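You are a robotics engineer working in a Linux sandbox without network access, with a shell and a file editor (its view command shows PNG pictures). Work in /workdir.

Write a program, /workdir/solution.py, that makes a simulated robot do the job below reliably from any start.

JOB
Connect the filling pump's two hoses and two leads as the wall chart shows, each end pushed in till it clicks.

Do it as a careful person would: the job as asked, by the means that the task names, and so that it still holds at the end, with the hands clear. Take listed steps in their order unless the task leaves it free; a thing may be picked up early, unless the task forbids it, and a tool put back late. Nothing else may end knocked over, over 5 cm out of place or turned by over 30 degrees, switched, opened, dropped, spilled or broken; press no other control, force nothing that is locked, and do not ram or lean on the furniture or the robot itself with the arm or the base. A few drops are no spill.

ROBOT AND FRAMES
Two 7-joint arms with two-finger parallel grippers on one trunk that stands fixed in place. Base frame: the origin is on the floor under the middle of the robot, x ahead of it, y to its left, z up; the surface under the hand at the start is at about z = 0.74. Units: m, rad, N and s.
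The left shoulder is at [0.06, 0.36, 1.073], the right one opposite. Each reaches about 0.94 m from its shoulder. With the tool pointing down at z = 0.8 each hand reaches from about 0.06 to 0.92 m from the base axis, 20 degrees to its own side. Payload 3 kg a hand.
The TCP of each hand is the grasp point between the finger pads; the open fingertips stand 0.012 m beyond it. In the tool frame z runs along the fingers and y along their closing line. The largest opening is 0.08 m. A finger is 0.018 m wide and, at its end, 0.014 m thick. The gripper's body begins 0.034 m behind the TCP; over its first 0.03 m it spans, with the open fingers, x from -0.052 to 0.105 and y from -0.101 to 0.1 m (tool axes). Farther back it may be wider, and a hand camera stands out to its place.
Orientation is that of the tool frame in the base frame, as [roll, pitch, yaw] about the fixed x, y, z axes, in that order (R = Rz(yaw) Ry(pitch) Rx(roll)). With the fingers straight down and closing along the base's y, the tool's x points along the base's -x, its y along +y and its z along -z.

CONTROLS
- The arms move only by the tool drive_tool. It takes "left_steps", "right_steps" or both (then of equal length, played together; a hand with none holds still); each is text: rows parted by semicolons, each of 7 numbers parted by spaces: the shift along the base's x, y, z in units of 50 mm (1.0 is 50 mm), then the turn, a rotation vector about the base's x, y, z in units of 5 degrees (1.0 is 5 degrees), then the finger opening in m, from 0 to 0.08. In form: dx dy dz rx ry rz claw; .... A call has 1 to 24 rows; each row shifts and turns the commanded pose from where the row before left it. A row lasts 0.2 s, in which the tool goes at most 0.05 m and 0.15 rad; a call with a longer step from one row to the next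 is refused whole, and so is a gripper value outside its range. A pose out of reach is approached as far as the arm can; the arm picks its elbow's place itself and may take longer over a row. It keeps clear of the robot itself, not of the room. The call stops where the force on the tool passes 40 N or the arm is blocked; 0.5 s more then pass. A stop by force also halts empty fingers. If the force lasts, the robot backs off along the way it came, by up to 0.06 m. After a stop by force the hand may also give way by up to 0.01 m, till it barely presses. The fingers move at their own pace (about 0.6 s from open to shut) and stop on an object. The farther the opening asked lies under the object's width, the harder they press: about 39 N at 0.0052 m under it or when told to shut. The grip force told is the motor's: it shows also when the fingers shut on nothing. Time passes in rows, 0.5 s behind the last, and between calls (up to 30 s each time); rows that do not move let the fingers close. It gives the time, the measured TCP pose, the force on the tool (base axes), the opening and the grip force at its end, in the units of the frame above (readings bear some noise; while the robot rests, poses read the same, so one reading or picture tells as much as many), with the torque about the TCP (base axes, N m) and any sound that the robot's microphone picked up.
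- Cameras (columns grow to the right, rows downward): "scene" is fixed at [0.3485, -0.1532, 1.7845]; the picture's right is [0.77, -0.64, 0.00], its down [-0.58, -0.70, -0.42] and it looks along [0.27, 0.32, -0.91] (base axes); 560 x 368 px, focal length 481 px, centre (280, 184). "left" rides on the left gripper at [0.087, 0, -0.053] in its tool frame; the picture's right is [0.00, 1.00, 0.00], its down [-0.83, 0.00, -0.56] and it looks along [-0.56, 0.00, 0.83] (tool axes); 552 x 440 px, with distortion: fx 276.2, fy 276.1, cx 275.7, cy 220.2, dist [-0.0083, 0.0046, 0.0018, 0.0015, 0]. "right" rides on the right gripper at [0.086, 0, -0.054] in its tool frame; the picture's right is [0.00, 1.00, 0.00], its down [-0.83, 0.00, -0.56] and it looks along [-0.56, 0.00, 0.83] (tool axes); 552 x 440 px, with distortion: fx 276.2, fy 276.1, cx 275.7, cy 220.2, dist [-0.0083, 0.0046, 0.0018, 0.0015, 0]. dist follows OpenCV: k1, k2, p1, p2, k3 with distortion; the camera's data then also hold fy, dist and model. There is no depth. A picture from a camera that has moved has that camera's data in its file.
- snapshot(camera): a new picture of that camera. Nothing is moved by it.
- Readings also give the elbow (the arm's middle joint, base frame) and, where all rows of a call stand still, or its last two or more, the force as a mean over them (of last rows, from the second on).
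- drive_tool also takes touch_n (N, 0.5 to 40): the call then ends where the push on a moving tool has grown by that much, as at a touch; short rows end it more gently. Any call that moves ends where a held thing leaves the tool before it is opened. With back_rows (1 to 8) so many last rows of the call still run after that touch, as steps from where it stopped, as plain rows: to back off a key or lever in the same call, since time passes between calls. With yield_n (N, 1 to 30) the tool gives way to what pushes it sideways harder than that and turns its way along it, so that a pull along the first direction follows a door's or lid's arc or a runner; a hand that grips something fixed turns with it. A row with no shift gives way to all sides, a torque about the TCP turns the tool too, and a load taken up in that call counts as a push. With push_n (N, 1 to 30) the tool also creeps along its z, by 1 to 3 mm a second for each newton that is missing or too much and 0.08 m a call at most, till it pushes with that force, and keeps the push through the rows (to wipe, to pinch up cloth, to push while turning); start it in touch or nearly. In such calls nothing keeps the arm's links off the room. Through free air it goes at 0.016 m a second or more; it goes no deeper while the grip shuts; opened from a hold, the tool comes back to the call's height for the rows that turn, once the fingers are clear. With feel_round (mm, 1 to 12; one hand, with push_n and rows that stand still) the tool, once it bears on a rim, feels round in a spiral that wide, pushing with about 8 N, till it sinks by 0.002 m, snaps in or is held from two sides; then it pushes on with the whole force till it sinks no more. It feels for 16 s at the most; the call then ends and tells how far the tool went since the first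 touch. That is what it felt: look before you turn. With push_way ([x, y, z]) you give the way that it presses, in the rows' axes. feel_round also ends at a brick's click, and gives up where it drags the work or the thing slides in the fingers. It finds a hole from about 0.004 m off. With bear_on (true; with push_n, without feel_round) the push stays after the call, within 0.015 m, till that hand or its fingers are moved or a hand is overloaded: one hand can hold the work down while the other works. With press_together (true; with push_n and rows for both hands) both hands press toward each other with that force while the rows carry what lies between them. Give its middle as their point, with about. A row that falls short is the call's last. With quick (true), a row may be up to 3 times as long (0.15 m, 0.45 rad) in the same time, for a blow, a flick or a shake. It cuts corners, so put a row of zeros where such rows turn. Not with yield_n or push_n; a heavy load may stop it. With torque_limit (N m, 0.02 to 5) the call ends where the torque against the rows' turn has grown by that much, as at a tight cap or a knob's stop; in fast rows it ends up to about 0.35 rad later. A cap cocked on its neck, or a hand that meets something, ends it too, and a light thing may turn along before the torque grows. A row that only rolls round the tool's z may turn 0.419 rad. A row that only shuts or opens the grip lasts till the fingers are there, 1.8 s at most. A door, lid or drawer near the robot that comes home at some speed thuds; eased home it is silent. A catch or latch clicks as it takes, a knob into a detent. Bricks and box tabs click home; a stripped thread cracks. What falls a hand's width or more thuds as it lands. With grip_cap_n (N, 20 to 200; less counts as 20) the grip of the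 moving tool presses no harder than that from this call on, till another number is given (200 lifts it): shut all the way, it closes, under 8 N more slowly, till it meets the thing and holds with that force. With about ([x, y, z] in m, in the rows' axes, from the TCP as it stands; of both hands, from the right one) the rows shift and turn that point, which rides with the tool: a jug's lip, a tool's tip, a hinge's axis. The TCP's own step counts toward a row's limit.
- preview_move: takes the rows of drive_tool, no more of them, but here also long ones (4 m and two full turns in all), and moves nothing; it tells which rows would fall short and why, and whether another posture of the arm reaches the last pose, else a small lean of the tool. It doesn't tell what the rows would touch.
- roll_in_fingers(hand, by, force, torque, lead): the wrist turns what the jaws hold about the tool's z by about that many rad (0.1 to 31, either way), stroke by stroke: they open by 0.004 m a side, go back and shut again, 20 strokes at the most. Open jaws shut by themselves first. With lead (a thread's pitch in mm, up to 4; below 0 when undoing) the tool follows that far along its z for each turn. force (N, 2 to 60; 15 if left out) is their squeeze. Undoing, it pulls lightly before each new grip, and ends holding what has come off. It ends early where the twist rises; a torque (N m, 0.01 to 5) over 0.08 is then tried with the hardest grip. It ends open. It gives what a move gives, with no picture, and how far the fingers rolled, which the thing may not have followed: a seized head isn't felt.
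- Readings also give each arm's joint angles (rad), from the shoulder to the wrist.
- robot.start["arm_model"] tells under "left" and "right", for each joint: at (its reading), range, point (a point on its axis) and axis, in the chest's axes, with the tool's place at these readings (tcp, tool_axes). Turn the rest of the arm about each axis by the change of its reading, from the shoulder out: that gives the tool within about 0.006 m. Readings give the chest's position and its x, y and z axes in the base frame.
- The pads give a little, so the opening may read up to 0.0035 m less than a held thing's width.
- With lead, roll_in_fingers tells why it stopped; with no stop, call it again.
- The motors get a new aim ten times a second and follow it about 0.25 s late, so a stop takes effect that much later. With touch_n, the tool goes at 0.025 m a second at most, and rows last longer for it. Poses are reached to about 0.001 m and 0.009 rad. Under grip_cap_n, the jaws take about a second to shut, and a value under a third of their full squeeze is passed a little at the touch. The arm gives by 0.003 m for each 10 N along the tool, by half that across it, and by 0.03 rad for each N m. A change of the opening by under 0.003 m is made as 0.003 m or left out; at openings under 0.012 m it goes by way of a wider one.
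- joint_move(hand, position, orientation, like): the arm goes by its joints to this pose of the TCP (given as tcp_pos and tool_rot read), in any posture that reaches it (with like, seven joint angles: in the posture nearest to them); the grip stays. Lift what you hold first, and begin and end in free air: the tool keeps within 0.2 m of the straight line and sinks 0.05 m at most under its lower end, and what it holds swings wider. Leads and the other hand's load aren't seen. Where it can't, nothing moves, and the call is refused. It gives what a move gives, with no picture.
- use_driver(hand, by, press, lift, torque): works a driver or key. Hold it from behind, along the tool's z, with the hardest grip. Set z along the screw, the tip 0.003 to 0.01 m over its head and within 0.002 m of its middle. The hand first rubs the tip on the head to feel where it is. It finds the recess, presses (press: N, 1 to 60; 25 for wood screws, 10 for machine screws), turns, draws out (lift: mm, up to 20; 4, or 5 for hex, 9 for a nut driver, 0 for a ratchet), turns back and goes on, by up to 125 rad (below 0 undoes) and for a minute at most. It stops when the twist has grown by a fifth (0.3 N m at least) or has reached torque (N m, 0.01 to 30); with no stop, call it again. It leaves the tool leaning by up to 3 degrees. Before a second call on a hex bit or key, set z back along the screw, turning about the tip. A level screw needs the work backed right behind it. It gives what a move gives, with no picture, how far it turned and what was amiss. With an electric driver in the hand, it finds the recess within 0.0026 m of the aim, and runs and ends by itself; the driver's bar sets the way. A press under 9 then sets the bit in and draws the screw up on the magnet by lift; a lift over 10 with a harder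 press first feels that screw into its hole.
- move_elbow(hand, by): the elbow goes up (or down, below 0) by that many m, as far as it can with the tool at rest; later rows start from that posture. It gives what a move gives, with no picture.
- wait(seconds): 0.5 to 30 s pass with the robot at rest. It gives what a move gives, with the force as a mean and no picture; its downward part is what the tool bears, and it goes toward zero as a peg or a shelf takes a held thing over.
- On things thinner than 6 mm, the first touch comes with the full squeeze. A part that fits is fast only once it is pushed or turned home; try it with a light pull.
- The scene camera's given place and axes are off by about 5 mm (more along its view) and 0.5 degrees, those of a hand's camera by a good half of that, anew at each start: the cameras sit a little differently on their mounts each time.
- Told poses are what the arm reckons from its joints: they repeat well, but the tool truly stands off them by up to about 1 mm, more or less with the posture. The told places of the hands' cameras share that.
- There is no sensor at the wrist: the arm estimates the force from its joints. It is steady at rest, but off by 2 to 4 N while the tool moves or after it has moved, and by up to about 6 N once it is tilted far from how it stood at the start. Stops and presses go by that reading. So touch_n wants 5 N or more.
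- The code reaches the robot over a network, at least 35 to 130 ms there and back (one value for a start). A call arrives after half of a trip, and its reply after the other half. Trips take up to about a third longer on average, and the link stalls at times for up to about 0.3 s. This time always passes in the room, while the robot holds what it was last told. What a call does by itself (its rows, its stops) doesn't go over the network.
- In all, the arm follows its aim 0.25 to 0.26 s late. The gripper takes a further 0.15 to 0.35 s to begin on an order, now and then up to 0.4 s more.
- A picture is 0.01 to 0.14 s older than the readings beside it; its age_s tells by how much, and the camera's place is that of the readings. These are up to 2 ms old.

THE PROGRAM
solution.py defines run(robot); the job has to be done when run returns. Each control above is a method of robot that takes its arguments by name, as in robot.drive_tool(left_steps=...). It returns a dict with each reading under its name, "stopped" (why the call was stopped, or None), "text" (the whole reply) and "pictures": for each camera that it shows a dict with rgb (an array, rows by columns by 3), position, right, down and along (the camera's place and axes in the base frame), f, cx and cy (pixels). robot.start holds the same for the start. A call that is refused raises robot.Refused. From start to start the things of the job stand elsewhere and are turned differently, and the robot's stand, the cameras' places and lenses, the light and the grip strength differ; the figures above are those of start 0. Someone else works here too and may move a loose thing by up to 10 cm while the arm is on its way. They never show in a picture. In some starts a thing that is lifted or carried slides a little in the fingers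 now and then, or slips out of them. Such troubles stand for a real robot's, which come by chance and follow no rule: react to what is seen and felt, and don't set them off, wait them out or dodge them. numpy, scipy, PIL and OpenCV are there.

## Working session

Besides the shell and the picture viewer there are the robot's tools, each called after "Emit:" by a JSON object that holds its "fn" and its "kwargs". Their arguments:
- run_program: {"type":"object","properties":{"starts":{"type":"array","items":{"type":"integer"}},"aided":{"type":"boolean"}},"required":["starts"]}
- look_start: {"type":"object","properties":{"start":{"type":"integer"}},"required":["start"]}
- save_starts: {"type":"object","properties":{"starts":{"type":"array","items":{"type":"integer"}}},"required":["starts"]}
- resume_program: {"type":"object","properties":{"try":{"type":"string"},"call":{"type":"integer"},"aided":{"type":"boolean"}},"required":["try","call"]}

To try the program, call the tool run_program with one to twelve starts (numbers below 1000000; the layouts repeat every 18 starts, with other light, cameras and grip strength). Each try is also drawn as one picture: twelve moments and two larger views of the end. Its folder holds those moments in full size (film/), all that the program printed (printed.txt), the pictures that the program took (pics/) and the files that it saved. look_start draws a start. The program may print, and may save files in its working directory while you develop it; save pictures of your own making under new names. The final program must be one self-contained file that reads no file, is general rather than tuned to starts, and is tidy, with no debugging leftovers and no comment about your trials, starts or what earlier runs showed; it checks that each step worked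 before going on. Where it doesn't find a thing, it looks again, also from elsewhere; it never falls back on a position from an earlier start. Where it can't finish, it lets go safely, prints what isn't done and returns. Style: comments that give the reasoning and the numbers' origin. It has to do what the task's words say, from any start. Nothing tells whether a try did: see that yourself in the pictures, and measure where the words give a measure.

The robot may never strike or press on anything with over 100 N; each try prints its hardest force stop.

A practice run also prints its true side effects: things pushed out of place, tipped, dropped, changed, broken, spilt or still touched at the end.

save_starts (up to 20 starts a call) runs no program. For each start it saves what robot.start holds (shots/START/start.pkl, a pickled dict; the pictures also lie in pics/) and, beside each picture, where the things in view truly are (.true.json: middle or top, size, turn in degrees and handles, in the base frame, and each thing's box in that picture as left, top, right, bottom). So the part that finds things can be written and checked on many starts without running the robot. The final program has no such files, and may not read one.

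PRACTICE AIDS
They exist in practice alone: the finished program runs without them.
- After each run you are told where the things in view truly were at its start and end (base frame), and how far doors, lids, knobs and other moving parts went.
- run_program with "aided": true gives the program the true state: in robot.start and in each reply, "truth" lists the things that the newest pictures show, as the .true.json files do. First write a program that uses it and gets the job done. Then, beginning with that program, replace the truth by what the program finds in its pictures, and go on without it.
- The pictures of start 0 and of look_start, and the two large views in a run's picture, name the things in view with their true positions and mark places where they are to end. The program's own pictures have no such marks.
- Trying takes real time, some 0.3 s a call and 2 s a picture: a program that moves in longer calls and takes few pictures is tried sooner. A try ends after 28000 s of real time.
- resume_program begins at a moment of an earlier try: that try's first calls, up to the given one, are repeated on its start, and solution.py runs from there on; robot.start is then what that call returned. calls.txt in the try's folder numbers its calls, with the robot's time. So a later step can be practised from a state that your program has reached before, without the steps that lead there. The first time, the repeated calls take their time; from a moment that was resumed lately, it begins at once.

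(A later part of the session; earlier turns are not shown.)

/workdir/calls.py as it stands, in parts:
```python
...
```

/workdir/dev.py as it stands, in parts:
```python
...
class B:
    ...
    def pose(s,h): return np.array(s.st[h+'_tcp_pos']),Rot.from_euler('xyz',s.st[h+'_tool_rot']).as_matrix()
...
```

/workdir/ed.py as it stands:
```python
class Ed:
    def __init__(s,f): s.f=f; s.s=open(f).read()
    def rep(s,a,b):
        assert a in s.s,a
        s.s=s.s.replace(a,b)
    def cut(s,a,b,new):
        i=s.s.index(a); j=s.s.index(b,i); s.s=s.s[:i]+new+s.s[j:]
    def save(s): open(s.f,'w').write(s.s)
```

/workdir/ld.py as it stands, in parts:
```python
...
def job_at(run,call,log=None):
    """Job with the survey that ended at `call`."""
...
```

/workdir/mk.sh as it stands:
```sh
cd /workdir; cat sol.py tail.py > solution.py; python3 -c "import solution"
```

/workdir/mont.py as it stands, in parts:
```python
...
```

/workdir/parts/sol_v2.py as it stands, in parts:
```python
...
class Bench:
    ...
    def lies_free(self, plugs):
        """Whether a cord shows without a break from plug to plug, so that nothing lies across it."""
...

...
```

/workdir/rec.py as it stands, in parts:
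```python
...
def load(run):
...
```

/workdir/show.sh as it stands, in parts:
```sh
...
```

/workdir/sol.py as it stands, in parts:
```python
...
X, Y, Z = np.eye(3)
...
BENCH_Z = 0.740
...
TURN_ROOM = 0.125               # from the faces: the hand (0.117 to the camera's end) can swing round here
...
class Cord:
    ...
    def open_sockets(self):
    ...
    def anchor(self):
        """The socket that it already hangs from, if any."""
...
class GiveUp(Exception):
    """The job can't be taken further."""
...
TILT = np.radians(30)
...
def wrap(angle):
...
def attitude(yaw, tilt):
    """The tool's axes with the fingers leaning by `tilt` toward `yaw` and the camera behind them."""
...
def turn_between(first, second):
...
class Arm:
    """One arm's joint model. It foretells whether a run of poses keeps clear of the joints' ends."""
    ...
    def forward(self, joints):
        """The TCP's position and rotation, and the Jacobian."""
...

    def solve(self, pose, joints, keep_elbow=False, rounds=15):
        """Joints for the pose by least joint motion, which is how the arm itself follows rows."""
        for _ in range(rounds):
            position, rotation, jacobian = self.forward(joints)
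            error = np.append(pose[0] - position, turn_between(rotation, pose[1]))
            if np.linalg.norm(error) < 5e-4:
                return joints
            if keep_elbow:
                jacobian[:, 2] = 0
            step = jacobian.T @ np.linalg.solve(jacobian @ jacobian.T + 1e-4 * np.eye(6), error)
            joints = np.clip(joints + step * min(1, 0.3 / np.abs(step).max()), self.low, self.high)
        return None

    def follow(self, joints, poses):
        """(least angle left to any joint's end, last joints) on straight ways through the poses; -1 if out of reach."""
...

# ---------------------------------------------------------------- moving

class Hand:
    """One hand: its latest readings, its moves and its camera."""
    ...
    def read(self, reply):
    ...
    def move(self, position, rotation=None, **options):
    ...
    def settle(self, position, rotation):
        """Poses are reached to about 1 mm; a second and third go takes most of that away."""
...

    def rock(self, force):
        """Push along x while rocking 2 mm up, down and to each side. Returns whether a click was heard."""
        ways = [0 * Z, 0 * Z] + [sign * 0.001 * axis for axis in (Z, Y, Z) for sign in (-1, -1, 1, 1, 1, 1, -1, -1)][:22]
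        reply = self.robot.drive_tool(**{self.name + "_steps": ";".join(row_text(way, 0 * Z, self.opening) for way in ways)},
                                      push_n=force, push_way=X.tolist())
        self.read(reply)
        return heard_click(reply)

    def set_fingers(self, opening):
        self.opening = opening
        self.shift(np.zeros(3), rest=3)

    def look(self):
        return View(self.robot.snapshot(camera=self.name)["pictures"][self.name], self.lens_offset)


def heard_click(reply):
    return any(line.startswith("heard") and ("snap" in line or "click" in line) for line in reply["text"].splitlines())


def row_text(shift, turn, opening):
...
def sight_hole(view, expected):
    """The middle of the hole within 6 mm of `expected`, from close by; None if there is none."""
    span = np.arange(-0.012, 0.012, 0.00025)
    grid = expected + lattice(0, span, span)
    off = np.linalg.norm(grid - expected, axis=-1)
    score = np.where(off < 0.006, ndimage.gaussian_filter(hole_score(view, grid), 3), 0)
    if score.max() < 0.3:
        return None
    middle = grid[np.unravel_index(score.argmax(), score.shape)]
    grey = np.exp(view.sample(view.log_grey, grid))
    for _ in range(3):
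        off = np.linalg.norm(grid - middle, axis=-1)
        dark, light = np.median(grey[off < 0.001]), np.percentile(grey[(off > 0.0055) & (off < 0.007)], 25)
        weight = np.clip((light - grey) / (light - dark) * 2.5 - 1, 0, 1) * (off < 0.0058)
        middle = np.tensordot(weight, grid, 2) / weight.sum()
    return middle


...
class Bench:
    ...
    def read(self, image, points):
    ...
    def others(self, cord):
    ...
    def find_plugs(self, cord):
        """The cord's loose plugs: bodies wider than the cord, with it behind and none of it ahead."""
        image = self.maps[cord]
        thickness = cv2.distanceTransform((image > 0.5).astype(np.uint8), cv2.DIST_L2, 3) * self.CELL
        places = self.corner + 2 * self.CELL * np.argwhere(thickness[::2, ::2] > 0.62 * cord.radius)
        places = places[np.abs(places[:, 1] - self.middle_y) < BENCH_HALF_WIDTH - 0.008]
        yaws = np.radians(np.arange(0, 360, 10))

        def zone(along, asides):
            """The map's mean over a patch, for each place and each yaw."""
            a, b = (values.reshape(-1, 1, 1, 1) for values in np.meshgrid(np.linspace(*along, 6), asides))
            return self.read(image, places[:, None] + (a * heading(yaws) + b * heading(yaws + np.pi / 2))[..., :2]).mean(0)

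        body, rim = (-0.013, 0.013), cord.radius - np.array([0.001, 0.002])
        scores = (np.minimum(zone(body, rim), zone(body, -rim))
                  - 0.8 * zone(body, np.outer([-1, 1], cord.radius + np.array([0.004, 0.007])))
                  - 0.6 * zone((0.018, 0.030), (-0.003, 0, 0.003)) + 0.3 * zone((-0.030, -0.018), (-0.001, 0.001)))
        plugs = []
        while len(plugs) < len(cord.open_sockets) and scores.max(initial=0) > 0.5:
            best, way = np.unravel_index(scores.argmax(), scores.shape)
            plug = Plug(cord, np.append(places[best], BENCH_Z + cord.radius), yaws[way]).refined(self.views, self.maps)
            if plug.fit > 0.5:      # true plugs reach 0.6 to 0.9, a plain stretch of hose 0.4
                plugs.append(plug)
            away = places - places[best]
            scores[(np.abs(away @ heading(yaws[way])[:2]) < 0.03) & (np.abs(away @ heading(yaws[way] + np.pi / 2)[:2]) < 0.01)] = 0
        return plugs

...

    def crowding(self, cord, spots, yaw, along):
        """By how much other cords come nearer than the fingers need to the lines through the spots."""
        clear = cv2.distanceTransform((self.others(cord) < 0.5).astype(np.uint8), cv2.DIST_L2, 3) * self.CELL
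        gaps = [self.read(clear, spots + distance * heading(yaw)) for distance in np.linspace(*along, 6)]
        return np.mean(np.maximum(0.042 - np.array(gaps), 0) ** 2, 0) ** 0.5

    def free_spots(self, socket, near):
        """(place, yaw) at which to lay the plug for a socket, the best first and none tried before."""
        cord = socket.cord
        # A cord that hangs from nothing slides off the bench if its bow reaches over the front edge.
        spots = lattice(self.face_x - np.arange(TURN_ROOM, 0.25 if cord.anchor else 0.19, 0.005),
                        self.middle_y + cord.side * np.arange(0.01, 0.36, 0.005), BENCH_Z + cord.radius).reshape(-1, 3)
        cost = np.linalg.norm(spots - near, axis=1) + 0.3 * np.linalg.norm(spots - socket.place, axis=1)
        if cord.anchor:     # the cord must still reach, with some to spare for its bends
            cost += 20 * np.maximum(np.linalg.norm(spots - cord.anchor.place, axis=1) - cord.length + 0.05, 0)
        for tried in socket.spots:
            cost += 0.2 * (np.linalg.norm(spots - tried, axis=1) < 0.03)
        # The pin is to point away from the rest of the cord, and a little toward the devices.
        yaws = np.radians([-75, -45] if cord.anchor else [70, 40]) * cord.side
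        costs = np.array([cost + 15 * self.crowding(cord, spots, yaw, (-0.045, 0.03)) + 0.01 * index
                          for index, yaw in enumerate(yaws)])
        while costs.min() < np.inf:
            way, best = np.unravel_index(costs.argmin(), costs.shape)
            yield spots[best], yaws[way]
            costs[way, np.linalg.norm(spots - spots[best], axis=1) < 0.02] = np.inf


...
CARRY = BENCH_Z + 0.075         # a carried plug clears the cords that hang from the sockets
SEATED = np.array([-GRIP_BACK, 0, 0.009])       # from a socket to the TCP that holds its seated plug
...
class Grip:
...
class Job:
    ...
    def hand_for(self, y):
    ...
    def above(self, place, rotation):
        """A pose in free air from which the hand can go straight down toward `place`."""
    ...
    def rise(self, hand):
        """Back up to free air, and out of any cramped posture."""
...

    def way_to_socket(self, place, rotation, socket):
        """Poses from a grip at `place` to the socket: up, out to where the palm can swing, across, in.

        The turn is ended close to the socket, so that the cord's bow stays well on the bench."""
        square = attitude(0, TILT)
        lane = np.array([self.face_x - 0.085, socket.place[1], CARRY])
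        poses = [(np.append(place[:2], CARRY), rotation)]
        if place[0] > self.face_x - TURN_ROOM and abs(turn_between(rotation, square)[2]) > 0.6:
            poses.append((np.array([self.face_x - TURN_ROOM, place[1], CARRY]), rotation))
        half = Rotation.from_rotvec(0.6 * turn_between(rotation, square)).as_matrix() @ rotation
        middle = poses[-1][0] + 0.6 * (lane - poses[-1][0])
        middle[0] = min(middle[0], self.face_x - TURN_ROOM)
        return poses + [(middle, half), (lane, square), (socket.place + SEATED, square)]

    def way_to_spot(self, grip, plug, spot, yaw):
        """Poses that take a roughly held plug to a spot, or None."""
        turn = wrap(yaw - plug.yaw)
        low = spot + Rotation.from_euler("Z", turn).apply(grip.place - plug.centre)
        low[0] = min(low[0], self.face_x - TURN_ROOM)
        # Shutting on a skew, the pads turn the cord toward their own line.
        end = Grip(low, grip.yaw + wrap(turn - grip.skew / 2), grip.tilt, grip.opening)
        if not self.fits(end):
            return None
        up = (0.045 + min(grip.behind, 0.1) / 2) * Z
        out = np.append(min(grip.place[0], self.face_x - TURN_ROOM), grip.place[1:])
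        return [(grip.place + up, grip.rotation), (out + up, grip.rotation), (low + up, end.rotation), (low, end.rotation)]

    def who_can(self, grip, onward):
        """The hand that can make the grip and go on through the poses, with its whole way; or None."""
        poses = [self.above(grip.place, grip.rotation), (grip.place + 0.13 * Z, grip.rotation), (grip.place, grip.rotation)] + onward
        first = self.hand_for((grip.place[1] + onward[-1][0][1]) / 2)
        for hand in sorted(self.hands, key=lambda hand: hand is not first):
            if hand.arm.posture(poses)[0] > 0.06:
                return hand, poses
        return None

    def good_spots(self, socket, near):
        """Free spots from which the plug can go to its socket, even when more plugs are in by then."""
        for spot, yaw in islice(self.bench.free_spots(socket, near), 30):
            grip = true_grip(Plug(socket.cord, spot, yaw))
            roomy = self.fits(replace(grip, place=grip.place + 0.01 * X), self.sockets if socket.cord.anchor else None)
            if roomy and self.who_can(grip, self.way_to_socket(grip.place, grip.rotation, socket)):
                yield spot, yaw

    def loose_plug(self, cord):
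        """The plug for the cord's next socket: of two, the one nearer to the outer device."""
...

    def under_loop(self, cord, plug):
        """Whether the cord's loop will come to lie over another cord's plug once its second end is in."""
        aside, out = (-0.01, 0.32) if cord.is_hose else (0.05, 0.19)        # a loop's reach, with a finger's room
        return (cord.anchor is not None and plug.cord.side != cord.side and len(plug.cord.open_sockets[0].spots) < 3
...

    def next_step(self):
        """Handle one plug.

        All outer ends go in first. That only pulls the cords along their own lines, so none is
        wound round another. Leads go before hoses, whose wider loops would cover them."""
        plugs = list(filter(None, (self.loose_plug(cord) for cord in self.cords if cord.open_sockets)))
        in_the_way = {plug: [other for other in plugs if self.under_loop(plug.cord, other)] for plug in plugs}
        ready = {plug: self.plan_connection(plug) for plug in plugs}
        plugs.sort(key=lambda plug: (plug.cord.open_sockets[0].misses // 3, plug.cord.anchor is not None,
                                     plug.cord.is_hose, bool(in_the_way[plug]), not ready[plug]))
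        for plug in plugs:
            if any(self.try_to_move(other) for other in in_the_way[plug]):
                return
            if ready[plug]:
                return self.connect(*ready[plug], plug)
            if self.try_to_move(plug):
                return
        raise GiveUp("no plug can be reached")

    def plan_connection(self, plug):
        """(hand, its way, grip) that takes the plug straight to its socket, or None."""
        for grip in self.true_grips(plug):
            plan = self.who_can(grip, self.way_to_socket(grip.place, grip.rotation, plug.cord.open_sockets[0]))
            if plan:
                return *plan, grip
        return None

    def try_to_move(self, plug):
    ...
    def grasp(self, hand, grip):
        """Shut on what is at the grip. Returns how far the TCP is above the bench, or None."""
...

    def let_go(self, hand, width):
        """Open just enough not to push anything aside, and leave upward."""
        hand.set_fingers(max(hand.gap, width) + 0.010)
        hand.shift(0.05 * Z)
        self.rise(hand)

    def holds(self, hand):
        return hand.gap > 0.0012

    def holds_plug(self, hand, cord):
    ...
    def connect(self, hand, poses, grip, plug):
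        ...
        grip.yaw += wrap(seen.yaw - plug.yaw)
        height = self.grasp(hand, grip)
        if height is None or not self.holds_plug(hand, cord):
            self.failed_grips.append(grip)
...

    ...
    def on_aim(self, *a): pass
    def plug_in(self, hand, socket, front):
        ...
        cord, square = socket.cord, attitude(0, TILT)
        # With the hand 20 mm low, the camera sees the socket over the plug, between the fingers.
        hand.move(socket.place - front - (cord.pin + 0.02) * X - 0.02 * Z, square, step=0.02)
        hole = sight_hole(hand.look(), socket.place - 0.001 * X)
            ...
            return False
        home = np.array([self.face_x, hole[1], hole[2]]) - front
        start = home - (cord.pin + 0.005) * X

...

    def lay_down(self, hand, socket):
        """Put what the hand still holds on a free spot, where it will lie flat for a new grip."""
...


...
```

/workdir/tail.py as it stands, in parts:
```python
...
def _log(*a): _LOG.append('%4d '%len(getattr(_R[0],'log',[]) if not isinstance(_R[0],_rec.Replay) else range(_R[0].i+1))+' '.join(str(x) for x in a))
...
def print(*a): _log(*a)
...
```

View /workdir/v/d.png

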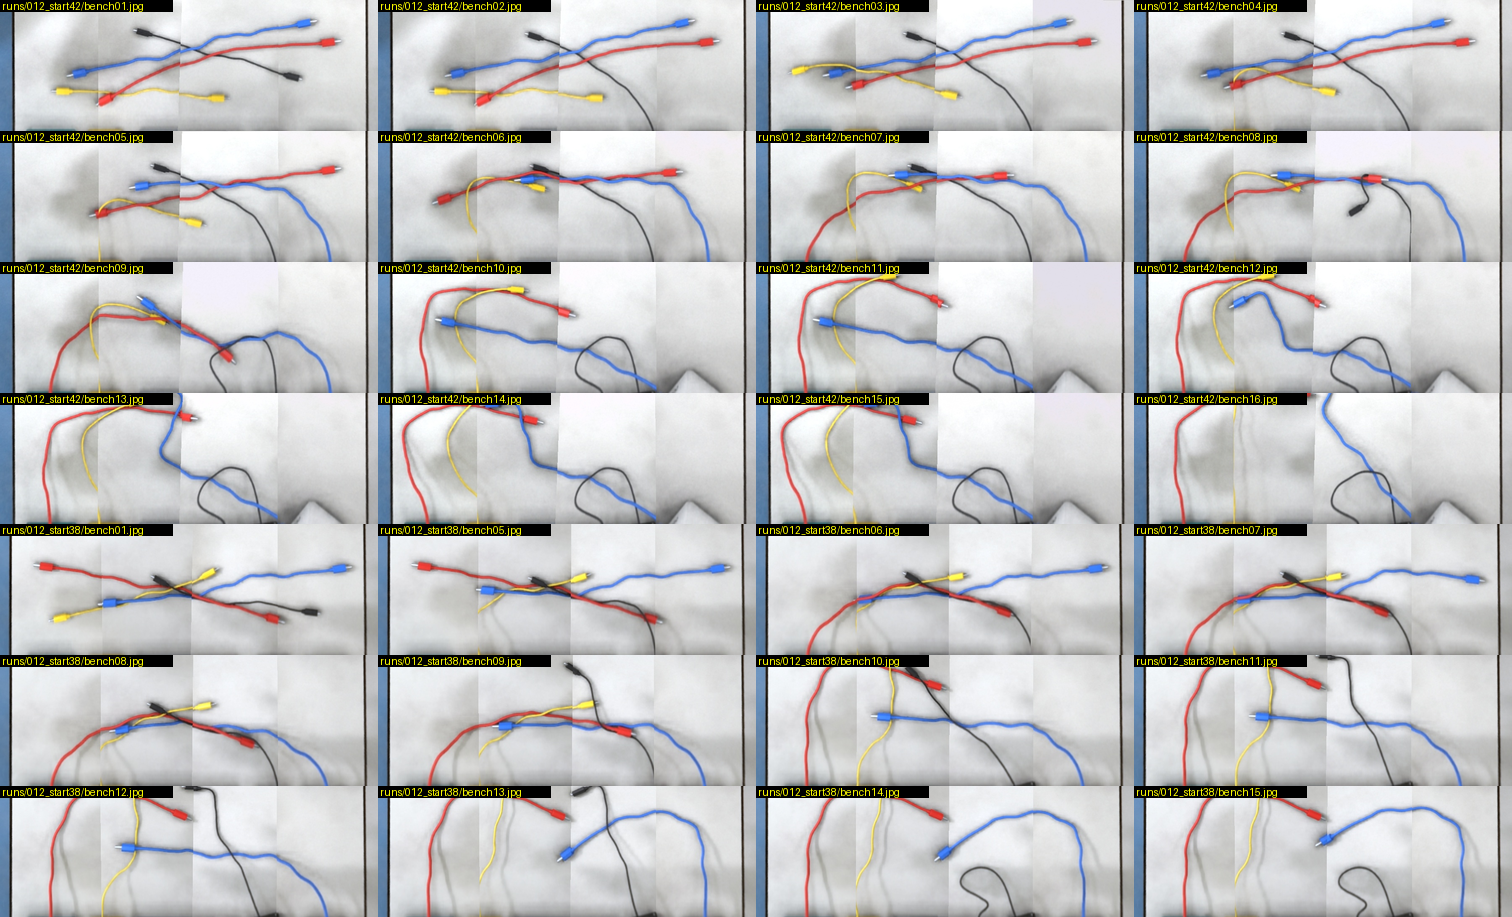

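```bash
cd /workdir && python3 calls.py 012_start42 418 428 | cut -c1-170; python3 calls.py 012_start36 526 531 | cut -c1-260; python3 calls.py 012_start36 700 714 | cut -c1-150; python3 - <<'E'
import rec
log=rec.load('runs/012_start36')
print(log[528][2]['stopped']); print(log[703][2]['text'][:700])
E
sh show.sh 012_start37 | sed 's/aim([a-z0-9]*) p9:[-0-9.]* //g' | cut -c1-170 | head -24; python3 mont.py v/d.png 4 0.42 runs/012_start37/bench{01,03,05,07,08,09,10,12,14,16,20,30}.jpg runs/012_start41/bench{01,06,07,08,09,10,11,12}.jpg
```

```text
418 drive l [599. -82. 755.] [-180.    8.   78.] F [-1.  0.  1.] gap 16.0  
419 drive l [599. -82. 798.] [-180.    8.   78.] F [-1.  1. -1.] gap 16.0  
420 drive l [599. -82. 798.] [180.   8.  78.] F [-1.  1.  0.] gap 16.0  
421 drive l [612. 212. 799.] [180.   8. 135.] F [-1.  0. -1.] gap 16.0  
422 drive l [613. 212. 765.] [-180.    8.  135.] F [-1.  0.  1.] gap 16.0 6 
423 drive l [612. 212. 754.] [-180.    8.  135.] F [-1.  0.  1.] gap 16.0 5 stopped in row 8 (left hand): the force on the tool changed by as much as was asked; the comma
424 drive l [612. 212. 755.] [-180.    8.  135.] F [-1.  0. -0.] gap 16.0  
425 drive l [612. 212. 755.] [-180.    8.  135.] F [-1.  0. -0.] gap 26.1  
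426 drive l [613. 212. 805.] [-180.    8.  135.] F [-0.  0.  0.] gap 26.2  
427 drive l [ 612.  212. 1011.] [180.   8. 135.] F [-0.  1.  0.] gap 25.9   heard: thud
526 drive l [580. 172. 798.] [180.   8. -75.] F [ 0.  1. -2.] gap 12.1  
527 drive l [476.  52. 798.] [-180.    8. -105.] F [ 0.  1. -1.] gap 0.0  stopped in row 8 (left hand): the held thing left the tool; the commanded pose is now the measured one
528 drive l [476.  52. 798.] [-180.    8. -105.] F [ 0.  1. -1.] gap 18.0  
529 drive l [476.  52. 848.] [-180.    8. -105.] F [-0. -1.  0.] gap 18.0  
530 drive l [ 477.   52. 1010.] [-180.    8. -105.] F [-0. -1. -1.] gap 18.0  
700 drive r [483.  22. 815.] [ 180.   30. -123.] F [ 1.  3. -2.] gap 15.6  
701 drive r [575.  53. 815.] [ 180.   30. -157.] F [ 2.  2. -0.] gap 15.6  
702 drive r [608.  64. 815.] [ 180.   30. -170.] F [ 3.  2. -1.] gap 15.6  
703 drive r [613.  63. 810.] [ 179.   31. -171.] F [ 3.  2. -1.] gap 15.6  
705 drive r [597.  63. 815.] [ 179.   31. -171.] F [ 2.  2. -2.] gap 15.6  
706 drive r [595.  61. 809.] [ 179.   31. -175.] F [ 2.  1. -2.] gap 15.6  
707 drive r [595.  61. 790.] [ 179.   31. -178.] F [ 1.  2. -1.] gap 15.6 6 
708 drive r [596.  60. 756.] [ 180.   31. -179.] F [2. 2. 1.] gap 15.6 5 stopped in row 21 (right hand): the force on the tool changed by as much as w
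709 drive r [595.  61. 757.] [ 180.   31. -179.] F [2. 1. 0.] gap 15.6  
710 drive r [595.  61. 757.] [ 179.   31. -179.] F [2. 2. 1.] gap 25.6  
711 drive r [594.  60. 781.] [ 179.   31. -179.] F [2. 2. 0.] gap 25.6  
712 drive r [586.  57. 828.] [ 178.   32. -179.] F [ 0.  2. -1.] gap 25.6  
713 joint r [586.  57. 828.] [180.  -0. 180.] F [ 0.  1. -0.] gap 25.6  
None
time: 965.2
left_tcp_pos: [0.3598, 0.52, 1.0602]
left_tool_rot: [-3.14, 0.002, 3.139]
left_ft_force: [1.1, 0.7, 1.5]
left_wrist_torque: [-0.07, 0.08, 0.02]
left_finger_gap: 0.08
left_gripper_force: 0.1
left_joint angles: [-0.059, -0.705, -0.403, 2.702, -0.284, 1.121, -0.248]
left_elbow: [-0.0891, 0.3838, 1.363]
right_tcp_pos: [0.6131, 0.0632, 0.8097]
right_tool_rot: [3.128, 0.536, -2.988]
right_ft_force: [2.9, 1.7, -0.6]
right_wrist_torque: [-0.2, 0.18, -0.11]
right_finger_gap: 0.0156
right_gripper_force: 41.7
right_joint angles: [0.876, 1.058, -0.173, 1.101, 2.84, -0.572, -2.253]
right_elbow: [0.2729, -0.1268, 1.157]
right hand out of reach, approached as far as the arm can: row 1 (row 1: j
push 0.7220 False; push 0.7220 True; push 0.7213 True; push 0.7214 True; push 0.7213 True; push 0.7219 True; 
[1] [631. 331.4] yaw 78 fit 0.71 raised 7.5 to [556.4 352.9]; MOVE black(71) 
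[2] TAKE yellow SIGNAL(91) gy -81 tilt 30 open 35 b0.0 h 15.9 gap 12.1; p24:-25.9CLICK 
[3] [448.6 411.3] yaw 92 fit 0.92 raised 0.0 to [536.4 412.9]; MOVE blue(126) gy 92 tilt 8 open 30 b0.0 h 14.3 gap 15.8; 
[4] [633.7 336.6] yaw 70 fit 0.74 raised 7.5 to [551.4 312.9]; MOVE black(154) 
[5] [635.1 335.4] yaw 63 fit 0.69 raised 0.0 to [541.4 282.9]; MOVE black(174) gy 18 tilt 8 open 47 b0.0 h 14.3 gap 12.1; 
[6] TAKE black DC(202) gy 36 tilt 30 open 27 b0.0 h 15.9 gap 12.1; p24:-25.9CLICK 
[7] [537.7 413.1] yaw 70 fit 0.89 raised 0.0 to [546.4 332.9]; MOVE blue(235) gy 95 tilt 8 open 36 b0.0 h 14.1 gap 15.8; 
[8] [547.6 334.2] yaw 83 fit 0.91 raised 0.0 to [536.4 287.9]; MOVE blue(263) gy 83 tilt 8 open 30 b0.0 h 14.0 gap 15.8; 
[9] TAKE blue OUTLET(291) gy 71 tilt 30 open 31 b0.0 h 15.8 gap 15.8; p24:-25.8CLICK 
[10] [525.2 -80.7] yaw -101 fit 0.84 raised 0.0 to [581.4 -82.1]; MOVE red(325) gy -101 tilt 8 open 30 b0.0 h 14.3 gap 15.8; 
[11] [579.5 -85.4] yaw -78 fit 0.77 raised 0.0 to [ 541.4 -122.1]; MOVE red(353) gy -78 tilt 8 open 30 b0.0 h 14.2 gap 15.8; 
[12] [ 541.3 -124.8] yaw -80 fit 0.89 raised 0.0 to [ 546.4 -172.1]; MOVE red(381) gy -80 tilt 8 open 30 b0.0 h 14.3 gap 15.8; 
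[13] TAKE red INLET(410) gy -67 tilt 30 open 31 b0.0 h 16.1 gap 15.8; p24:-25.3CLICK 
[14] [538.7 217.2] yaw 81 fit 0.74 raised 0.0 to [541.4 92.9]; MOVE red(443) gy 81 tilt 8 open 30 b0.0 h 14.1 gap 15.8; 
[15] [609.7 6.5] yaw -85 fit 0.73 raised 4.5 to [551.4 187.9]; MOVE black(471) 
[16] [554.1 185.5] yaw -64 fit 0.71 raised 4.5 to [591.4 192.9]; MOVE black(498) 
[17] TAKE black POWER(525) gy -59 tilt 30 open 27 b0.0 h None gap 27.1; 
[18] TAKE black POWER(546) gy -40 tilt 30 open 35 b0.0 h 16.0 gap 12.1; p24:-26.7CLICK 
[19] [527.2 286.4] yaw 99 fit 0.81 raised 0.0 to [574.9 45.6]; MOVE yellow(584) gy 99 tilt 8 open 14 b0.031 h 14.1 gap 2.9; 
[20] [566.9 186.5] yaw 15 fit 0.85 raised 0.0 to [544. 58.9]; MOVE yellow(612) gy 19 tilt 8 open 20 b0.047 h 13.8 gap 2.4; 
[21] [ 718.7 -121.1] yaw -49 fit 0.62 raised 0.0 to [ 514. -228.2]; MOVE yellow(640) 
[22] [ 718.9 -121.2] yaw -49 fit 0.63 raised 0.0 to [ 459.7 -138.1]; MOVE yellow(656) 
[23] [ 719. -121.4] yaw -49 fit 0.59 raised 0.0 to [ 485.4 -229.1]; MOVE yellow(672) 
```

View /workdir/v/d.png

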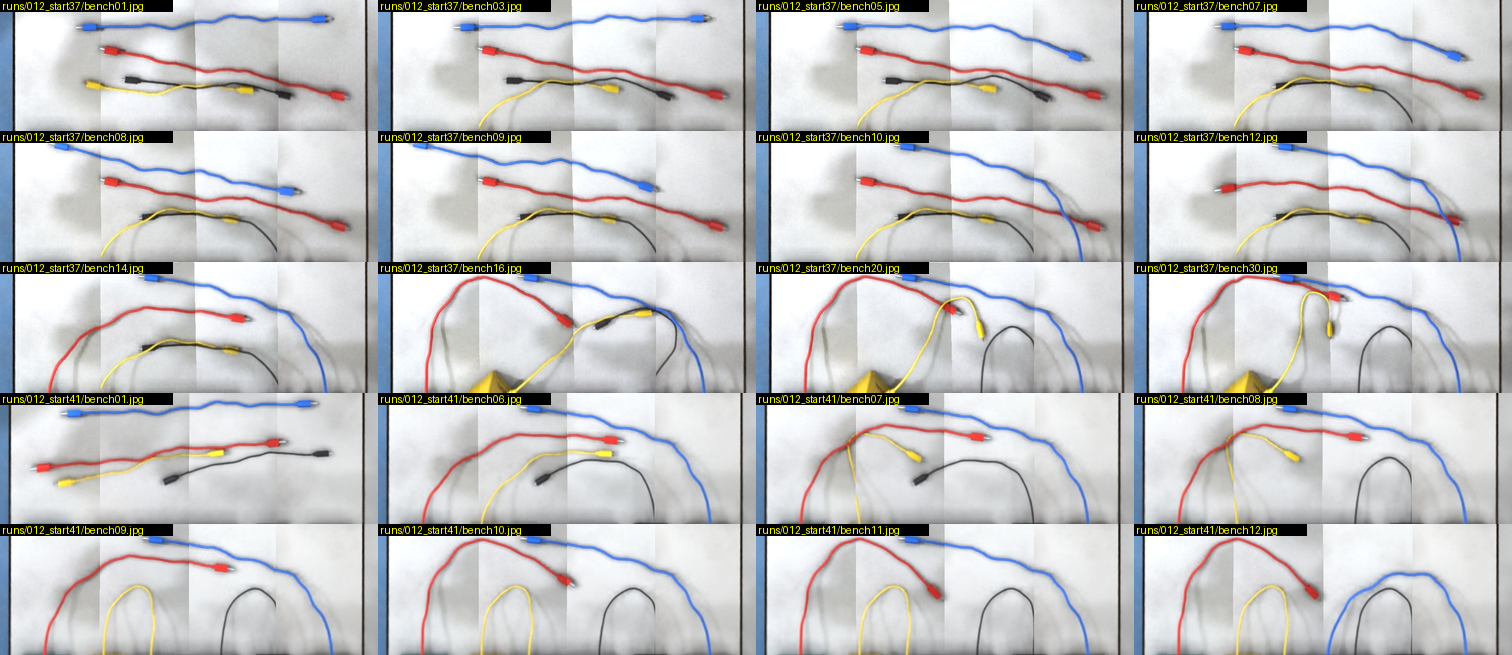

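```bash
cd /workdir && cat > t19.py <<'E'
from ld import *
import glob
np.set_printoptions(precision=2)
bad=0;n=0;errs=[]
for run in sorted(glob.glob('runs/012*')):
    log=rec.load(run); arms={h:Arm(log[0][2],h) for h in('left','right')}; prev=log[0][2]
    for i,(nm,k,d) in enumerate(log[1:],1):
        if nm=='snapshot' or 'refused' in d: continue
        if nm=='drive_tool':
            for h in arms:
                if h+'_steps' in k:
                    q0=np.array(prev[h+'_joint angles']); q1=np.array(d[h+'_joint angles'])
                    if np.abs(q1-q0).max()<.25: continue
                    r,q=arms[h].follow(q0,[arms[h].forward(q1)[:2]])
                    e=np.abs(q-q1).max() if q is not None else 9; errs.append(e)
                    if e>.25 and bad<14: bad+=1; print(run[-2:],i,h[0],q0,q1,q)
        prev=d
print(len(errs),np.percentile(errs,[50,90,97,99]))
log=rec.load('runs/012_start36')
for i in range(687,704):
    if log[i][0]!='snapshot': print(i,log[i][0][:5],np.array(log[i][2]['right_joint angles']),np.array(log[i][2]['right_tcp_pos']))
E
python3 t19.py
```

```text
36 160 l [ 0.62  0.54 -0.28  2.42  1.42 -0.32 -0.35] [ 1.95  0.76 -1.8   2.61  0.79  0.49  0.24] None
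36 507 l [-0.34  0.55  0.15  2.23 -0.24 -0.15  0.02] [-1.16 -0.3   1.08  2.56  1.    0.34 -0.93] None
36 595 l [ 2.15  0.35 -1.65  2.45  0.87  0.29 -0.54] [ 1.4   0.51 -0.83  2.28  1.59  0.17 -1.16] [ 1.11  0.4  -0.52  2.28  1.49  0.03 -1.14]
36 702 r [ 0.48  0.89  0.49  1.58  1.87 -0.55 -1.75] [ 0.88  1.04 -0.16  1.12  2.84 -0.58 -2.29] None
37 317 l [-0.41  0.59  0.15  2.1  -1.07 -0.08  0.79] [-2.25  0.34  2.    2.61 -0.75  0.23  0.39] None
38 79 r [-1.51 -0.09  1.75  2.54 -0.09  0.16  0.35] [-0.53 -0.44  0.88  2.5   0.39  0.86  0.07] None
38 284 l [-0.46  0.59  0.2   2.1  -1.07 -0.06  0.76] [-2.24  0.35  1.98  2.6  -0.76  0.24  0.38] None
40 39 r [ 1.81  0.14 -1.33  2.33  2.14 -0.24 -1.7 ] [ 0.8  -0.17 -0.68  2.29  2.86 -0.57 -2.84] None
40 109 r [-0.99  0.06  1.16  2.51 -0.58  0.21  0.71] [-0.51 -0.44  0.85  2.52  0.39  0.86  0.05] None
40 117 l [ 1.94  0.43 -1.97  2.46 -0.15  0.94  1.79] [ 1.41  0.57 -1.36  2.53  0.07  0.62  1.76] [ 1.28  0.35 -1.28  2.52 -0.3   0.65  2.03]
41 264 l [-0.4   0.57  0.12  2.15 -0.89 -0.12  0.59] [-2.25  0.35  1.96  2.6  -0.7   0.23  0.31] None
41 324 l [ 0.08  0.8   0.46  1.64  1.96 -0.53 -1.82] [ 0.14  0.2   0.39  1.99  2.52 -0.57 -2.18] None
42 27 l [ 0.96 -0.07 -0.81  2.41  1.87 -0.14 -1.8 ] [-0.91 -0.7   0.4   2.7   0.28  1.12 -0.73] None
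42 61 l [ 0.4   0.01 -0.26  2.41  1.47 -0.09 -1.36] [-0.45 -0.65 -0.04  2.71 -0.02  1.08 -0.47] None
1445 [0.01 0.04 0.08 0.25]
687 drive [ 0.69  0.02  0.03  2.17 -0.09  0.88  0.78] [ 0.48 -0.    1.03]
688 joint [ 0.69 -0.01  0.07  2.43  0.48  0.23 -0.65] [0.48 0.02 1.01]
689 drive [ 0.47  0.33  0.41  2.34  1.12 -0.06 -1.29] [0.48 0.02 0.89]
691 drive [ 0.12  0.6   0.79  2.26  1.19 -0.29 -1.53] [0.48 0.02 0.83]
693 drive [ 0.02  0.8   0.87  2.24  1.06 -0.43 -1.53] [0.48 0.02 0.79]
695 drive [ 0.04  0.88  0.83  2.23  0.92 -0.47 -1.46] [0.48 0.02 0.77]
696 drive [ 0.03  0.92  0.84  2.22  0.87 -0.49 -1.45] [0.48 0.02 0.76]
697 drive [ 0.03  0.92  0.84  2.22  0.88 -0.49 -1.45] [0.48 0.02 0.76]
698 drive [ 0.03  0.92  0.84  2.22  0.88 -0.49 -1.45] [0.48 0.02 0.76]
700 drive [ 0.09  0.68  0.8   2.27  1.04 -0.34 -1.45] [0.48 0.02 0.81]
701 drive [ 0.48  0.89  0.49  1.58  1.87 -0.55 -1.75] [0.57 0.05 0.82]
702 drive [ 0.88  1.04 -0.16  1.12  2.84 -0.58 -2.29] [0.61 0.06 0.82]
703 drive [ 0.88  1.06 -0.17  1.1   2.84 -0.57 -2.25] [0.61 0.06 0.81]
```

```bash
cd /workdir && cat > t20.py <<'E'
from ld import *
import time,sys
j,V,log=job_at('runs/010_start19',72); j.face_x=.722; j.middle_y=.105
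a=j.hands[0].arm
np.set_printoptions(precision=2)
def path(a,q,poses):
    out=[q]; here=a.forward(q)[:2]
    for there in poses:
        shift, turn = there[0] - here[0], turn_between(here[1], there[1])
        count = int(max(np.linalg.norm(shift) / 0.02, np.linalg.norm(turn) / 0.06)) + 1
        for part in np.arange(1, count + 1) / count:
            q=a.solve((here[0] + part * shift, Rotation.from_rotvec(part * turn).as_matrix() @ here[1]),q)
            if q is None: return None
            out.append(q)
        here=there
    return np.array(out)
s=j.sockets[0]; s.place=np.array([.722,.435,.79])
for x,y,yaw in((.537,.405,70),(.547,.325,83),(.44,.44,95)):
    g=Grip(np.array([x,y,.755]),np.radians(yaw),TILT,.03)
    poses=[j.above(g.place,g.rotation),(g.place+.13*Z,g.rotation),(g.place,g.rotation)]+j.way_to_socket(g.place,g.rotation,s)
    print(x,y,yaw)
    for el in np.arange(-2.4,2.5,.4):
      for q5 in (0,):
        q=a.solve(poses[2],np.array([0.3 - 0.7 * el, 0.5, el, 2.1, q5, 0.9, 0]),True,60)
        if q is None: continue
        b=path(a,q,poses[:2][::-1]); f=path(a,q,poses[3:])
        R=lambda P:'none' if P is None else '%.2f j%d step %.2f'%(np.minimum(P-a.low,a.high-P).min(),np.minimum(P-a.low,a.high-P).min(0).argmin()+1,np.abs(np.diff(P,axis=0)).max())
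        print('  ',q,R(b),'|',R(f),None if f is None else f[-1])
E
python3 t20.py
```

```text
0.537 0.405 70
   [ 0.94  0.77 -0.8   2.49  0.04  0.03  1.49] 0.45 j4 step 0.10 | 0.23 j6 step 0.09 [-0.28  0.69 -0.01  2.02 -1.09 -0.16  0.84]
0.547 0.325 83
   [ 1.64  1.6  -1.2   2.23  1.37  0.97  1.01] 0.13 j2 step 0.04 | 0.12 j2 step 0.10 [ 1.14  1.61 -1.33  2.05  2.18  1.09 -1.08]
   [ 1.1   0.79 -0.8   2.35  0.1   0.35  1.77] 0.30 j7 step 0.09 | 0.22 j6 step 0.10 [-0.3   0.7   0.01  2.   -1.17 -0.15  0.91]
   [-1.57 -1.44  2.    2.24  1.25  0.83  1.05] 0.29 j2 step 0.04 | 0.29 j2 step 0.12 [-2.09 -1.34  1.94  2.02  2.05  0.88 -1.2 ]
   [-2.14 -0.72  2.4   2.35 -0.13  0.36  1.94] none | none None
0.44 0.44 95
```

```bash
cd /workdir && grep -l preview runs/*/calls.txt | head; grep -h -i -m2 -A3 "preview" runs/00[2-7]*/printed.txt | head; python3 - <<'E'
from ed import Ed
e=Ed('sol.py')
e.cut('    def solve(self, pose, joints','# ---------------------------------------------------------------- moving','''    def solve(self, pose, joints, rounds=15):
        """Joints for the pose by least joint motion, which is how the arm itself follows rows; or None."""
        for _ in range(rounds):
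            position, rotation, jacobian = self.forward(joints)
            error = np.append(pose[0] - position, turn_between(rotation, pose[1]))
            if np.linalg.norm(error) < 5e-4:
                return joints
            step = jacobian.T @ np.linalg.solve(jacobian @ jacobian.T + 1e-4 * np.eye(6), error)
            joints = joints + step * min(1, 0.3 / np.abs(step).max())
        return None

    def room(self, joints):
        """The least angle left to any joint's end."""
        return np.minimum(joints - self.low, self.high - joints).min()

    def follow(self, joints, poses):
        """(least room, last joints) on straight ways through the poses; (-1, None) if they are out of reach."""
        least, here = self.room(joints), self.forward(joints)[:2]
        for there in poses:
            shift, turn = there[0] - here[0], turn_between(here[1], there[1])
            count = int(max(np.linalg.norm(shift) / 0.04, np.linalg.norm(turn) / 0.12)) + 1
            for part in np.arange(1, count + 1) / count:
                moved = self.solve((here[0] + part * shift, Rotation.from_rotvec(part * turn).as_matrix() @ here[1]), joints)
                if moved is None or self.room(moved) < 0:
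                    return -1, None
                # Where a short step swings a joint far, the real arm may well go round the other way.
                least = min(least, self.room(moved), 0.55 - np.abs(moved - joints).max())
                joints = moved
            here = there
        return least, joints

    def postures(self, pose):
        """The joints for one pose, with the elbow swung round in steps to either side."""
        seeds = (np.array([0.3, 0.5, 0, 2.1, 0, 0.9, roll]) for roll in (0, -1.5, 1.5))
        first = next((joints for joints in (self.solve(pose, seed, 50) for seed in seeds) if joints is not None), None)
        found = [] if first is None else [first]
        for way in (1, -1) if found else ():
            joints, swing = first, way * np.linalg.svd(self.forward(first)[2])[2][-1]
            for _ in range(10):
                joints = self.solve(pose, joints + 0.4 * swing)
                if joints is None:
                    break
                found.append(joints)
                free = np.linalg.svd(self.forward(joints)[2])[2][-1]       # the motion that leaves the tool at rest
                swing = free * np.sign(free @ swing)
        middle = (self.low + self.high) / 2
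        return [middle + wrap(joints - middle) for joints in found]

    def posture(self, poses):
        """(room, joints) of the posture at the first pose from which the others are best reached."""
        # The arm is most cramped where the hand is lowest, so the elbow's place is chosen there.
        lowest = int(np.argmin([pose[0][2] for pose in poses]))
        best = 0, None
        for joints in sorted(self.postures(poses[lowest]), key=lambda joints: abs(joints[2])):
            if self.room(joints) > best[0]:
                room = self.follow(joints, poses[lowest + 1:])[0]
                before, first = self.follow(joints, poses[:lowest][::-1]) if room > best[0] else (-1, None)
                best = max(best, (min(room, before), first), key=lambda choice: choice[0])
            if best[0] > 0.25:
                break
        return best


''')
e.save()
E
cat > t14.py <<'E'
from ld import *
import time
j,V,log=job_at('runs/010_start19',72); j.face_x=.722
s=j.sockets[0]
for h in j.hands:
  print(h.name, 'rows x,y ; cols yaw -150..150')
  for x in(.43,.52,.60):
    for y in ([.05,.2,.33,.45] if h.side>0 else [.2,.05,-.1,-.25]):
        row=[]; t=time.time()
        s.place=np.array([.722,np.clip(y,-.22,.44),.79])
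        for yaw in np.radians(range(-150,151,30)):
            g=Grip(np.array([x,y,.755]),yaw,TILT,.03)
            poses=[j.above(g.place,g.rotation),(g.place+.13*Z,g.rotation),(g.place,g.rotation)]+j.way_to_socket(g.place,g.rotation,s)
            r,q=h.arm.posture(poses)
            row.append('%3d'%(max(r*100,-1)))
        print('%.2f %5.2f'%(x,y),' '.join(row),'%.1f'%(time.time()-t))
E
python3 t14.py
```

```text
left rows x,y ; cols yaw -150..150
0.43  0.05  25  25  27   5   0  20  27  28  28   0   0 0.7
0.43  0.20  29  26  26   7   0   0  22  28  25  18   0 0.7
0.43  0.33  31  31  28  13   0   0   0  20  25  27   8 0.5
0.43  0.45  40  34  39  26  10   0   0  11  29  34  21 0.6
0.52  0.05  27  27  26  25  13  30  28  43  30   0   0 0.5
0.52  0.20  27  28  31  24   0   5  31  36  36  14   0 0.7
0.52  0.33  31  31  31  31   7   0  15  27  25  25   0 0.7
0.52  0.45  40  36  36  27  26   0   1  24  25  26  21 1.0
0.60  0.05  27  27  27  25  27  39  40  35  24   0   0 0.8
0.60  0.20  30  31  32  27  18  18  36  36  31  16   0 1.3
0.60  0.33  31  31  31  30  22  10  25  27  26  27   0 0.8
0.60  0.45  26  25  40  34  34  11  18  25  25  27  10 0.9
right rows x,y ; cols yaw -150..150
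0.43  0.20   0   0   0  20  33  29  34  33  25  26  25 0.8
0.43  0.05   0   0  15  36  25  37  18  14  29  29  31 0.6
0.43 -0.10   0   1  27  33  26  12   0   3  25  29  26 1.5
0.43 -0.25   0  27  34  26  14   0   0  11  25  25  29 1.2
0.52  0.20   0   0   0  20  33  33  34  25  27  26  28 0.5
0.52  0.05   0   0  14  32  39  27  27  28  33  32  33 0.6
0.52 -0.10   0   5  25  29  29  24   7  25  27  26  28 1.0
0.52 -0.25   0  23  31  31  26   0   0  24  28  31  31 0.8
0.60  0.20   0   0   0   0  33  34  34  28  27  25   0 0.3
0.60  0.05   0   0   8  26  33  31  41  34  35  33  33 0.4
0.60 -0.10   0   0  31  38  25  33  23  31  25  28  25 0.6
0.60 -0.25   0  21  34  34  33  12  16  25  28  30  33 0.7
```

```bash
cd /workdir && python3 - <<'E'
from ed import Ed
e=Ed('sol.py')
e.cut('    def rock(self, force):','    def set_fingers','''    def rock(self, force):
        """Push along x while rocking 4 mm up and down and 2 mm aside. Returns whether a click was heard."""
        ways = 0.001 * np.repeat([Z, -Z, Z, Y, -Y, Y], [4, 8, 4, 2, 4, 2], 0)
        rows = ";".join(row_text(way, np.zeros(3), self.opening) for way in ways)
        reply = self.robot.drive_tool(**{self.name + "_steps": rows}, push_n=force, push_way=X.tolist())
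        self.read(reply)
        return heard_click(reply)

    def reaches(self, poses):
        """Whether the robot itself foresees no trouble on straight ways through the poses."""
        ways = zip([(self.position, self.rotation)] + poses, poses)
        rows = ";".join(row_text(there[0] - here[0], turn_between(here[1], there[1]), self.opening) for here, there in ways)
        reply = self.robot.preview_move(**{self.name + "_steps": rows})
        self.on_preview(reply)
        return True

    def on_preview(self, reply): pass

''')
e.rep('''        weight = np.clip((light - grey) / (light - dark) * 2.5 - 1, 0, 1) * (off < 0.0058)
        middle =''','''        weight = np.clip((light - grey) / (light - dark) * 2.5 - 1, 0, 1) * (off < 0.0058)
        patches = ndimage.label(weight > 0)[0]      # the black finger pads may show close beside it
        weight *= patches == patches.flat[off.argmin()]
        middle =''')
e.rep('''        places = self.corner + 2 * self.CELL * np.argwhere(thickness[::2, ::2] > 0.62 * cord.radius)
''','''        fitting = (thickness > 0.62 * cord.radius) & (ndimage.maximum_filter(thickness, 31) < 2 * cord.radius)
        places = self.corner + 2 * self.CELL * np.argwhere(fitting[::2, ::2])
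''')
e.rep('''    def crowding(self''','''    def lies_free(self, plug):
        """Whether a cord shows without a break from its loose plug to near its anchor, so that nothing lies across it."""
        pieces = ndimage.label(self.maps[plug.cord] > 0.45, np.ones((3, 3)))[0]
        piece = pieces[tuple(((plug.centre[:2] - self.corner) / self.CELL).astype(int))]
        places = self.corner + self.CELL * np.argwhere(pieces == piece)
        # Near a socket the cord is off the bench, and pictures from different places don't join up.
        return piece > 0 and (plug.cord.side * (places[:, 1] - plug.cord.anchor.place[1])).max() > -0.04

    def crowding(self''')
e.rep("np.arange(TURN_ROOM, 0.25 if cord.anchor else 0.19, 0.005)","np.arange(TURN_ROOM, 0.21 if cord.anchor else 0.19, 0.005)")
e.rep("        # A cord that hangs from nothing slides off the bench if its bow reaches over the front edge.\n","        # Any farther out, the cord's bow would reach over the bench's front edge.\n")
e.cut('    def way_to_socket(self','    def way_to_spot','''    def way_to_socket(self, place, rotation, socket):
        """Poses from a grip at `place` to the socket: up, out to where the palm can swing, across, in.

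        The turn is ended close to the socket, so that the cord's bow stays well on the bench."""
        cord, square = socket.cord, attitude(0, TILT)
        lane = np.array([self.face_x - 0.085, socket.place[1], CARRY])
        poses = [(np.append(place[:2], CARRY), rotation)]
        if place[0] > self.face_x - TURN_ROOM and abs(turn_between(rotation, square)[2]) > 0.6:
            poses.append((np.array([self.face_x - TURN_ROOM, place[1], CARRY]), rotation))
        if not cord.anchor:
            # The cord is first drawn out of the others along its own line, till its far plug is a
            # little past the pump's middle. For a hose that takes the hand beyond the bench's end,
            # so it goes high enough to clear what may stand there.
            past, height = (0.03, 0.20) if cord.is_hose else (0.06, 0.09)
            aside = past + np.sqrt((cord.length + 0.01) ** 2 - height ** 2)
            poses.append((np.array([self.face_x - 0.14, self.middle_y + cord.side * aside, BENCH_Z + height]),
                          attitude(cord.side * np.radians(70), TILT)))
        place, rotation = poses[-1]
        half = Rotation.from_rotvec(0.6 * turn_between(rotation, square)).as_matrix() @ rotation
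        middle = place + [0.6, 0.6, 0.3] * (lane - place)
        middle[0] = min(middle[0], self.face_x - TURN_ROOM)
        return poses + [(middle, half), (lane, square), (socket.place + SEATED, square)]

''')
e.cut('''        first = self.hand_for((grip.place[1]''','    def good_spots','''        first = self.hand_for((grip.place[1] + onward[-1][0][1]) / 2)
        best = 0.08, None
        for hand in sorted(self.hands, key=lambda hand: hand is not first):
            best = max(best, (hand.arm.posture(poses)[0], hand), key=lambda choice: choice[0])
            if best[0] > 0.2:
                break
        return best[1] and (best[1], poses)

''')
e.cut('    def under_loop(self','    def plan_connection','''    def next_step(self):
        """Handle one plug.

        The outer end of a cord goes in first, as that draws it clear of the others. Leads go before
        hoses, whose wider loops would cover them. Carried back over a cord that lies on it, a second
        end would wind round that cord, so it waits till the other has been drawn away."""
        plugs = list(filter(None, (self.loose_plug(cord) for cord in self.cords if cord.open_sockets)))
        ready = {plug: self.plan_connection(plug) for plug in plugs}

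        def rank(plug):
            cord = plug.cord
            if not cord.anchor:
                # The front hose goes first, or the other one's bow could sweep it off the bench.
                return (2, self.bench.tail_x(cord)) if cord.is_hose else (1, not ready[plug])
            easy = bool(ready[plug]) and self.bench.lies_free(plug)
            return (4, not easy) if cord.is_hose else (0 if easy else 3, not ready[plug])

        for plug in sorted(plugs, key=lambda plug: (plug.cord.open_sockets[0].misses // 3, rank(plug))):
            if ready[plug]:
                return self.connect(*ready[plug], plug)
            if self.try_to_move(plug):
                return
        raise GiveUp("no plug can be reached")

''')
e.rep('''    def crowding(self''','''    def tail_x(self, cord):
        """The mean x of that part of a cord which lies on the far side of the pump's middle."""
        places = self.corner + self.CELL * np.argwhere(self.maps[cord] > 0.5)
        return np.average(places[:, 0], weights=0.01 + (cord.side * (places[:, 1] - self.middle_y) < 0))

    def crowding(self''')
e.cut('    def let_go(self','    def holds(self','''    def let_go(self, hand, width):
        """Open just enough not to push anything aside; above the cords open wider, so that nothing stays caught."""
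        hand.set_fingers(max(hand.gap, width) + 0.010)
        hand.shift(0.009 * Z, step=0.005)
        hand.set_fingers(0.045)
        hand.shift(0.05 * Z, step=0.02)
        self.rise(hand)

''')
e.rep('''        height = self.grasp(hand, grip)
        if height is None or not self.holds_plug''','''        hand.reaches([(grip.place, grip.rotation)] + self.way_to_socket(grip.place, grip.rotation, socket))
        height = self.grasp(hand, grip)
        if height is None or not self.holds_plug''')
e.cut('''        home = np.array([self.face_x, hole[1], hole[2]]) - front''','    def lay_down','''        home = np.array([self.face_x, hole[1] + 0.0004, hole[2]]) - front
        start = home - (cord.pin + 0.005) * X
        # A hole takes a pin from about 2 mm off, and under a push too light to twist the plug in the
        # fingers the pin goes at least 3 mm in. As its place in the fingers is only known to 3 mm,
        # a doubtful depth is compared with that of a touch well beside the hole.
        face = np.inf
        for offset in 0.001 * np.array([0 * Y, 6 * Y, 0 * Y, 2.5 * Z, -2.5 * Z, 2 * Y, -2 * Y]):
            hand.settle(start + offset, square)
            self.on_aim(hand, socket, hole, front)
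            hand.shift(0.012 * X, step=0.002, touch_n=9)
            depth = hand.position[0] - home[0] + cord.pin
            if depth > min(0.0045, face + 0.002):
                # Going back to the hole's own line on the way in turns a slanting plug straight.
                if hand.move(home + 0.007 * X + offset * Y, step=0.002, touch_n=24) or hand.rock(24) or hand.rock(32):
                    return True
                break
            face = min(face, depth)
            hand.shift((start[0] - hand.position[0]) * X, step=0.01)
            if not self.holds_plug(hand, cord):
                break
        hand.shift((start[0] - 0.005 - hand.position[0]) * X, step=0.003)
        return False

''')
e.rep("cord.pin + 0.02) * X - 0.02 * Z","cord.pin + 0.02) * X - 0.022 * Z")
e.rep("With the hand 20 mm low","With the hand 22 mm low")
e.save()
t=Ed('tail.py')
t.rep("_N=[0]","""def _pv(s,r):
    if not _PV: _PV.append(1); _log('PREVIEW',{k:v for k,v in r.items() if k!='truth'})
    elif 'short' in r['text'] or r.get('stopped'): _log('PREVIEW',r['text'][:400])
_PV=[]; Hand.on_preview=_pv
_N=[0]""")
t.save()
E
sh mk.sh; python3 t7.py
```

```text
18 black move l yaw 30 0.0 0.0 [0.66  0.418] [0.596 0.442] | yellow move r yaw -40 0.0 0.0 [ 0.628 -0.174] [ 0.596 -0.178] | blue direct l | red direct r | 2.2
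19 black move l yaw 42 0.0 0.0075 [0.631 0.33 ] [0.556 0.355] | yellow direct r | blue direct l | red direct r | 1.9
20 black direct l | yellow STUCK | blue direct l | red direct r | 1.7
21 black move l yaw 92 0.031 0.0 [0.525 0.371] [0.636 0.316] | yellow direct r | blue direct l | red direct r | 1.5
22 black direct l | yellow move r yaw -82 0.0 0.0075 [ 0.61  -0.113] [ 0.556 -0.018] | blue move l yaw 84 0.0 0.0 [0.538 0.445] [0.571 0.437] | red move r yaw -99 0.0 0.0 [ 0.563 -0.259] [ 0.596 -0.213] | 1.4
23 black direct l | yellow direct r | blue direct l | red direct r | 1.6
24 black direct l | yellow move r yaw -47 0.0 0.0 [ 0.677 -0.1  ] [ 0.646 -0.141] | blue direct l | red move r yaw 118 0.095 0.0 [0.694 0.004] [0.548 0.006] | 2.2
25 black direct l | yellow move r yaw -84 0.031 0.0 [ 0.647 -0.146] [ 0.575 -0.211] | blue move l yaw 92 0.0 0.0 [0.589 0.446] [0.596 0.405] | red direct r | 1.1
26 black direct l | yellow direct r | blue direct l | red direct r | 0.6
```

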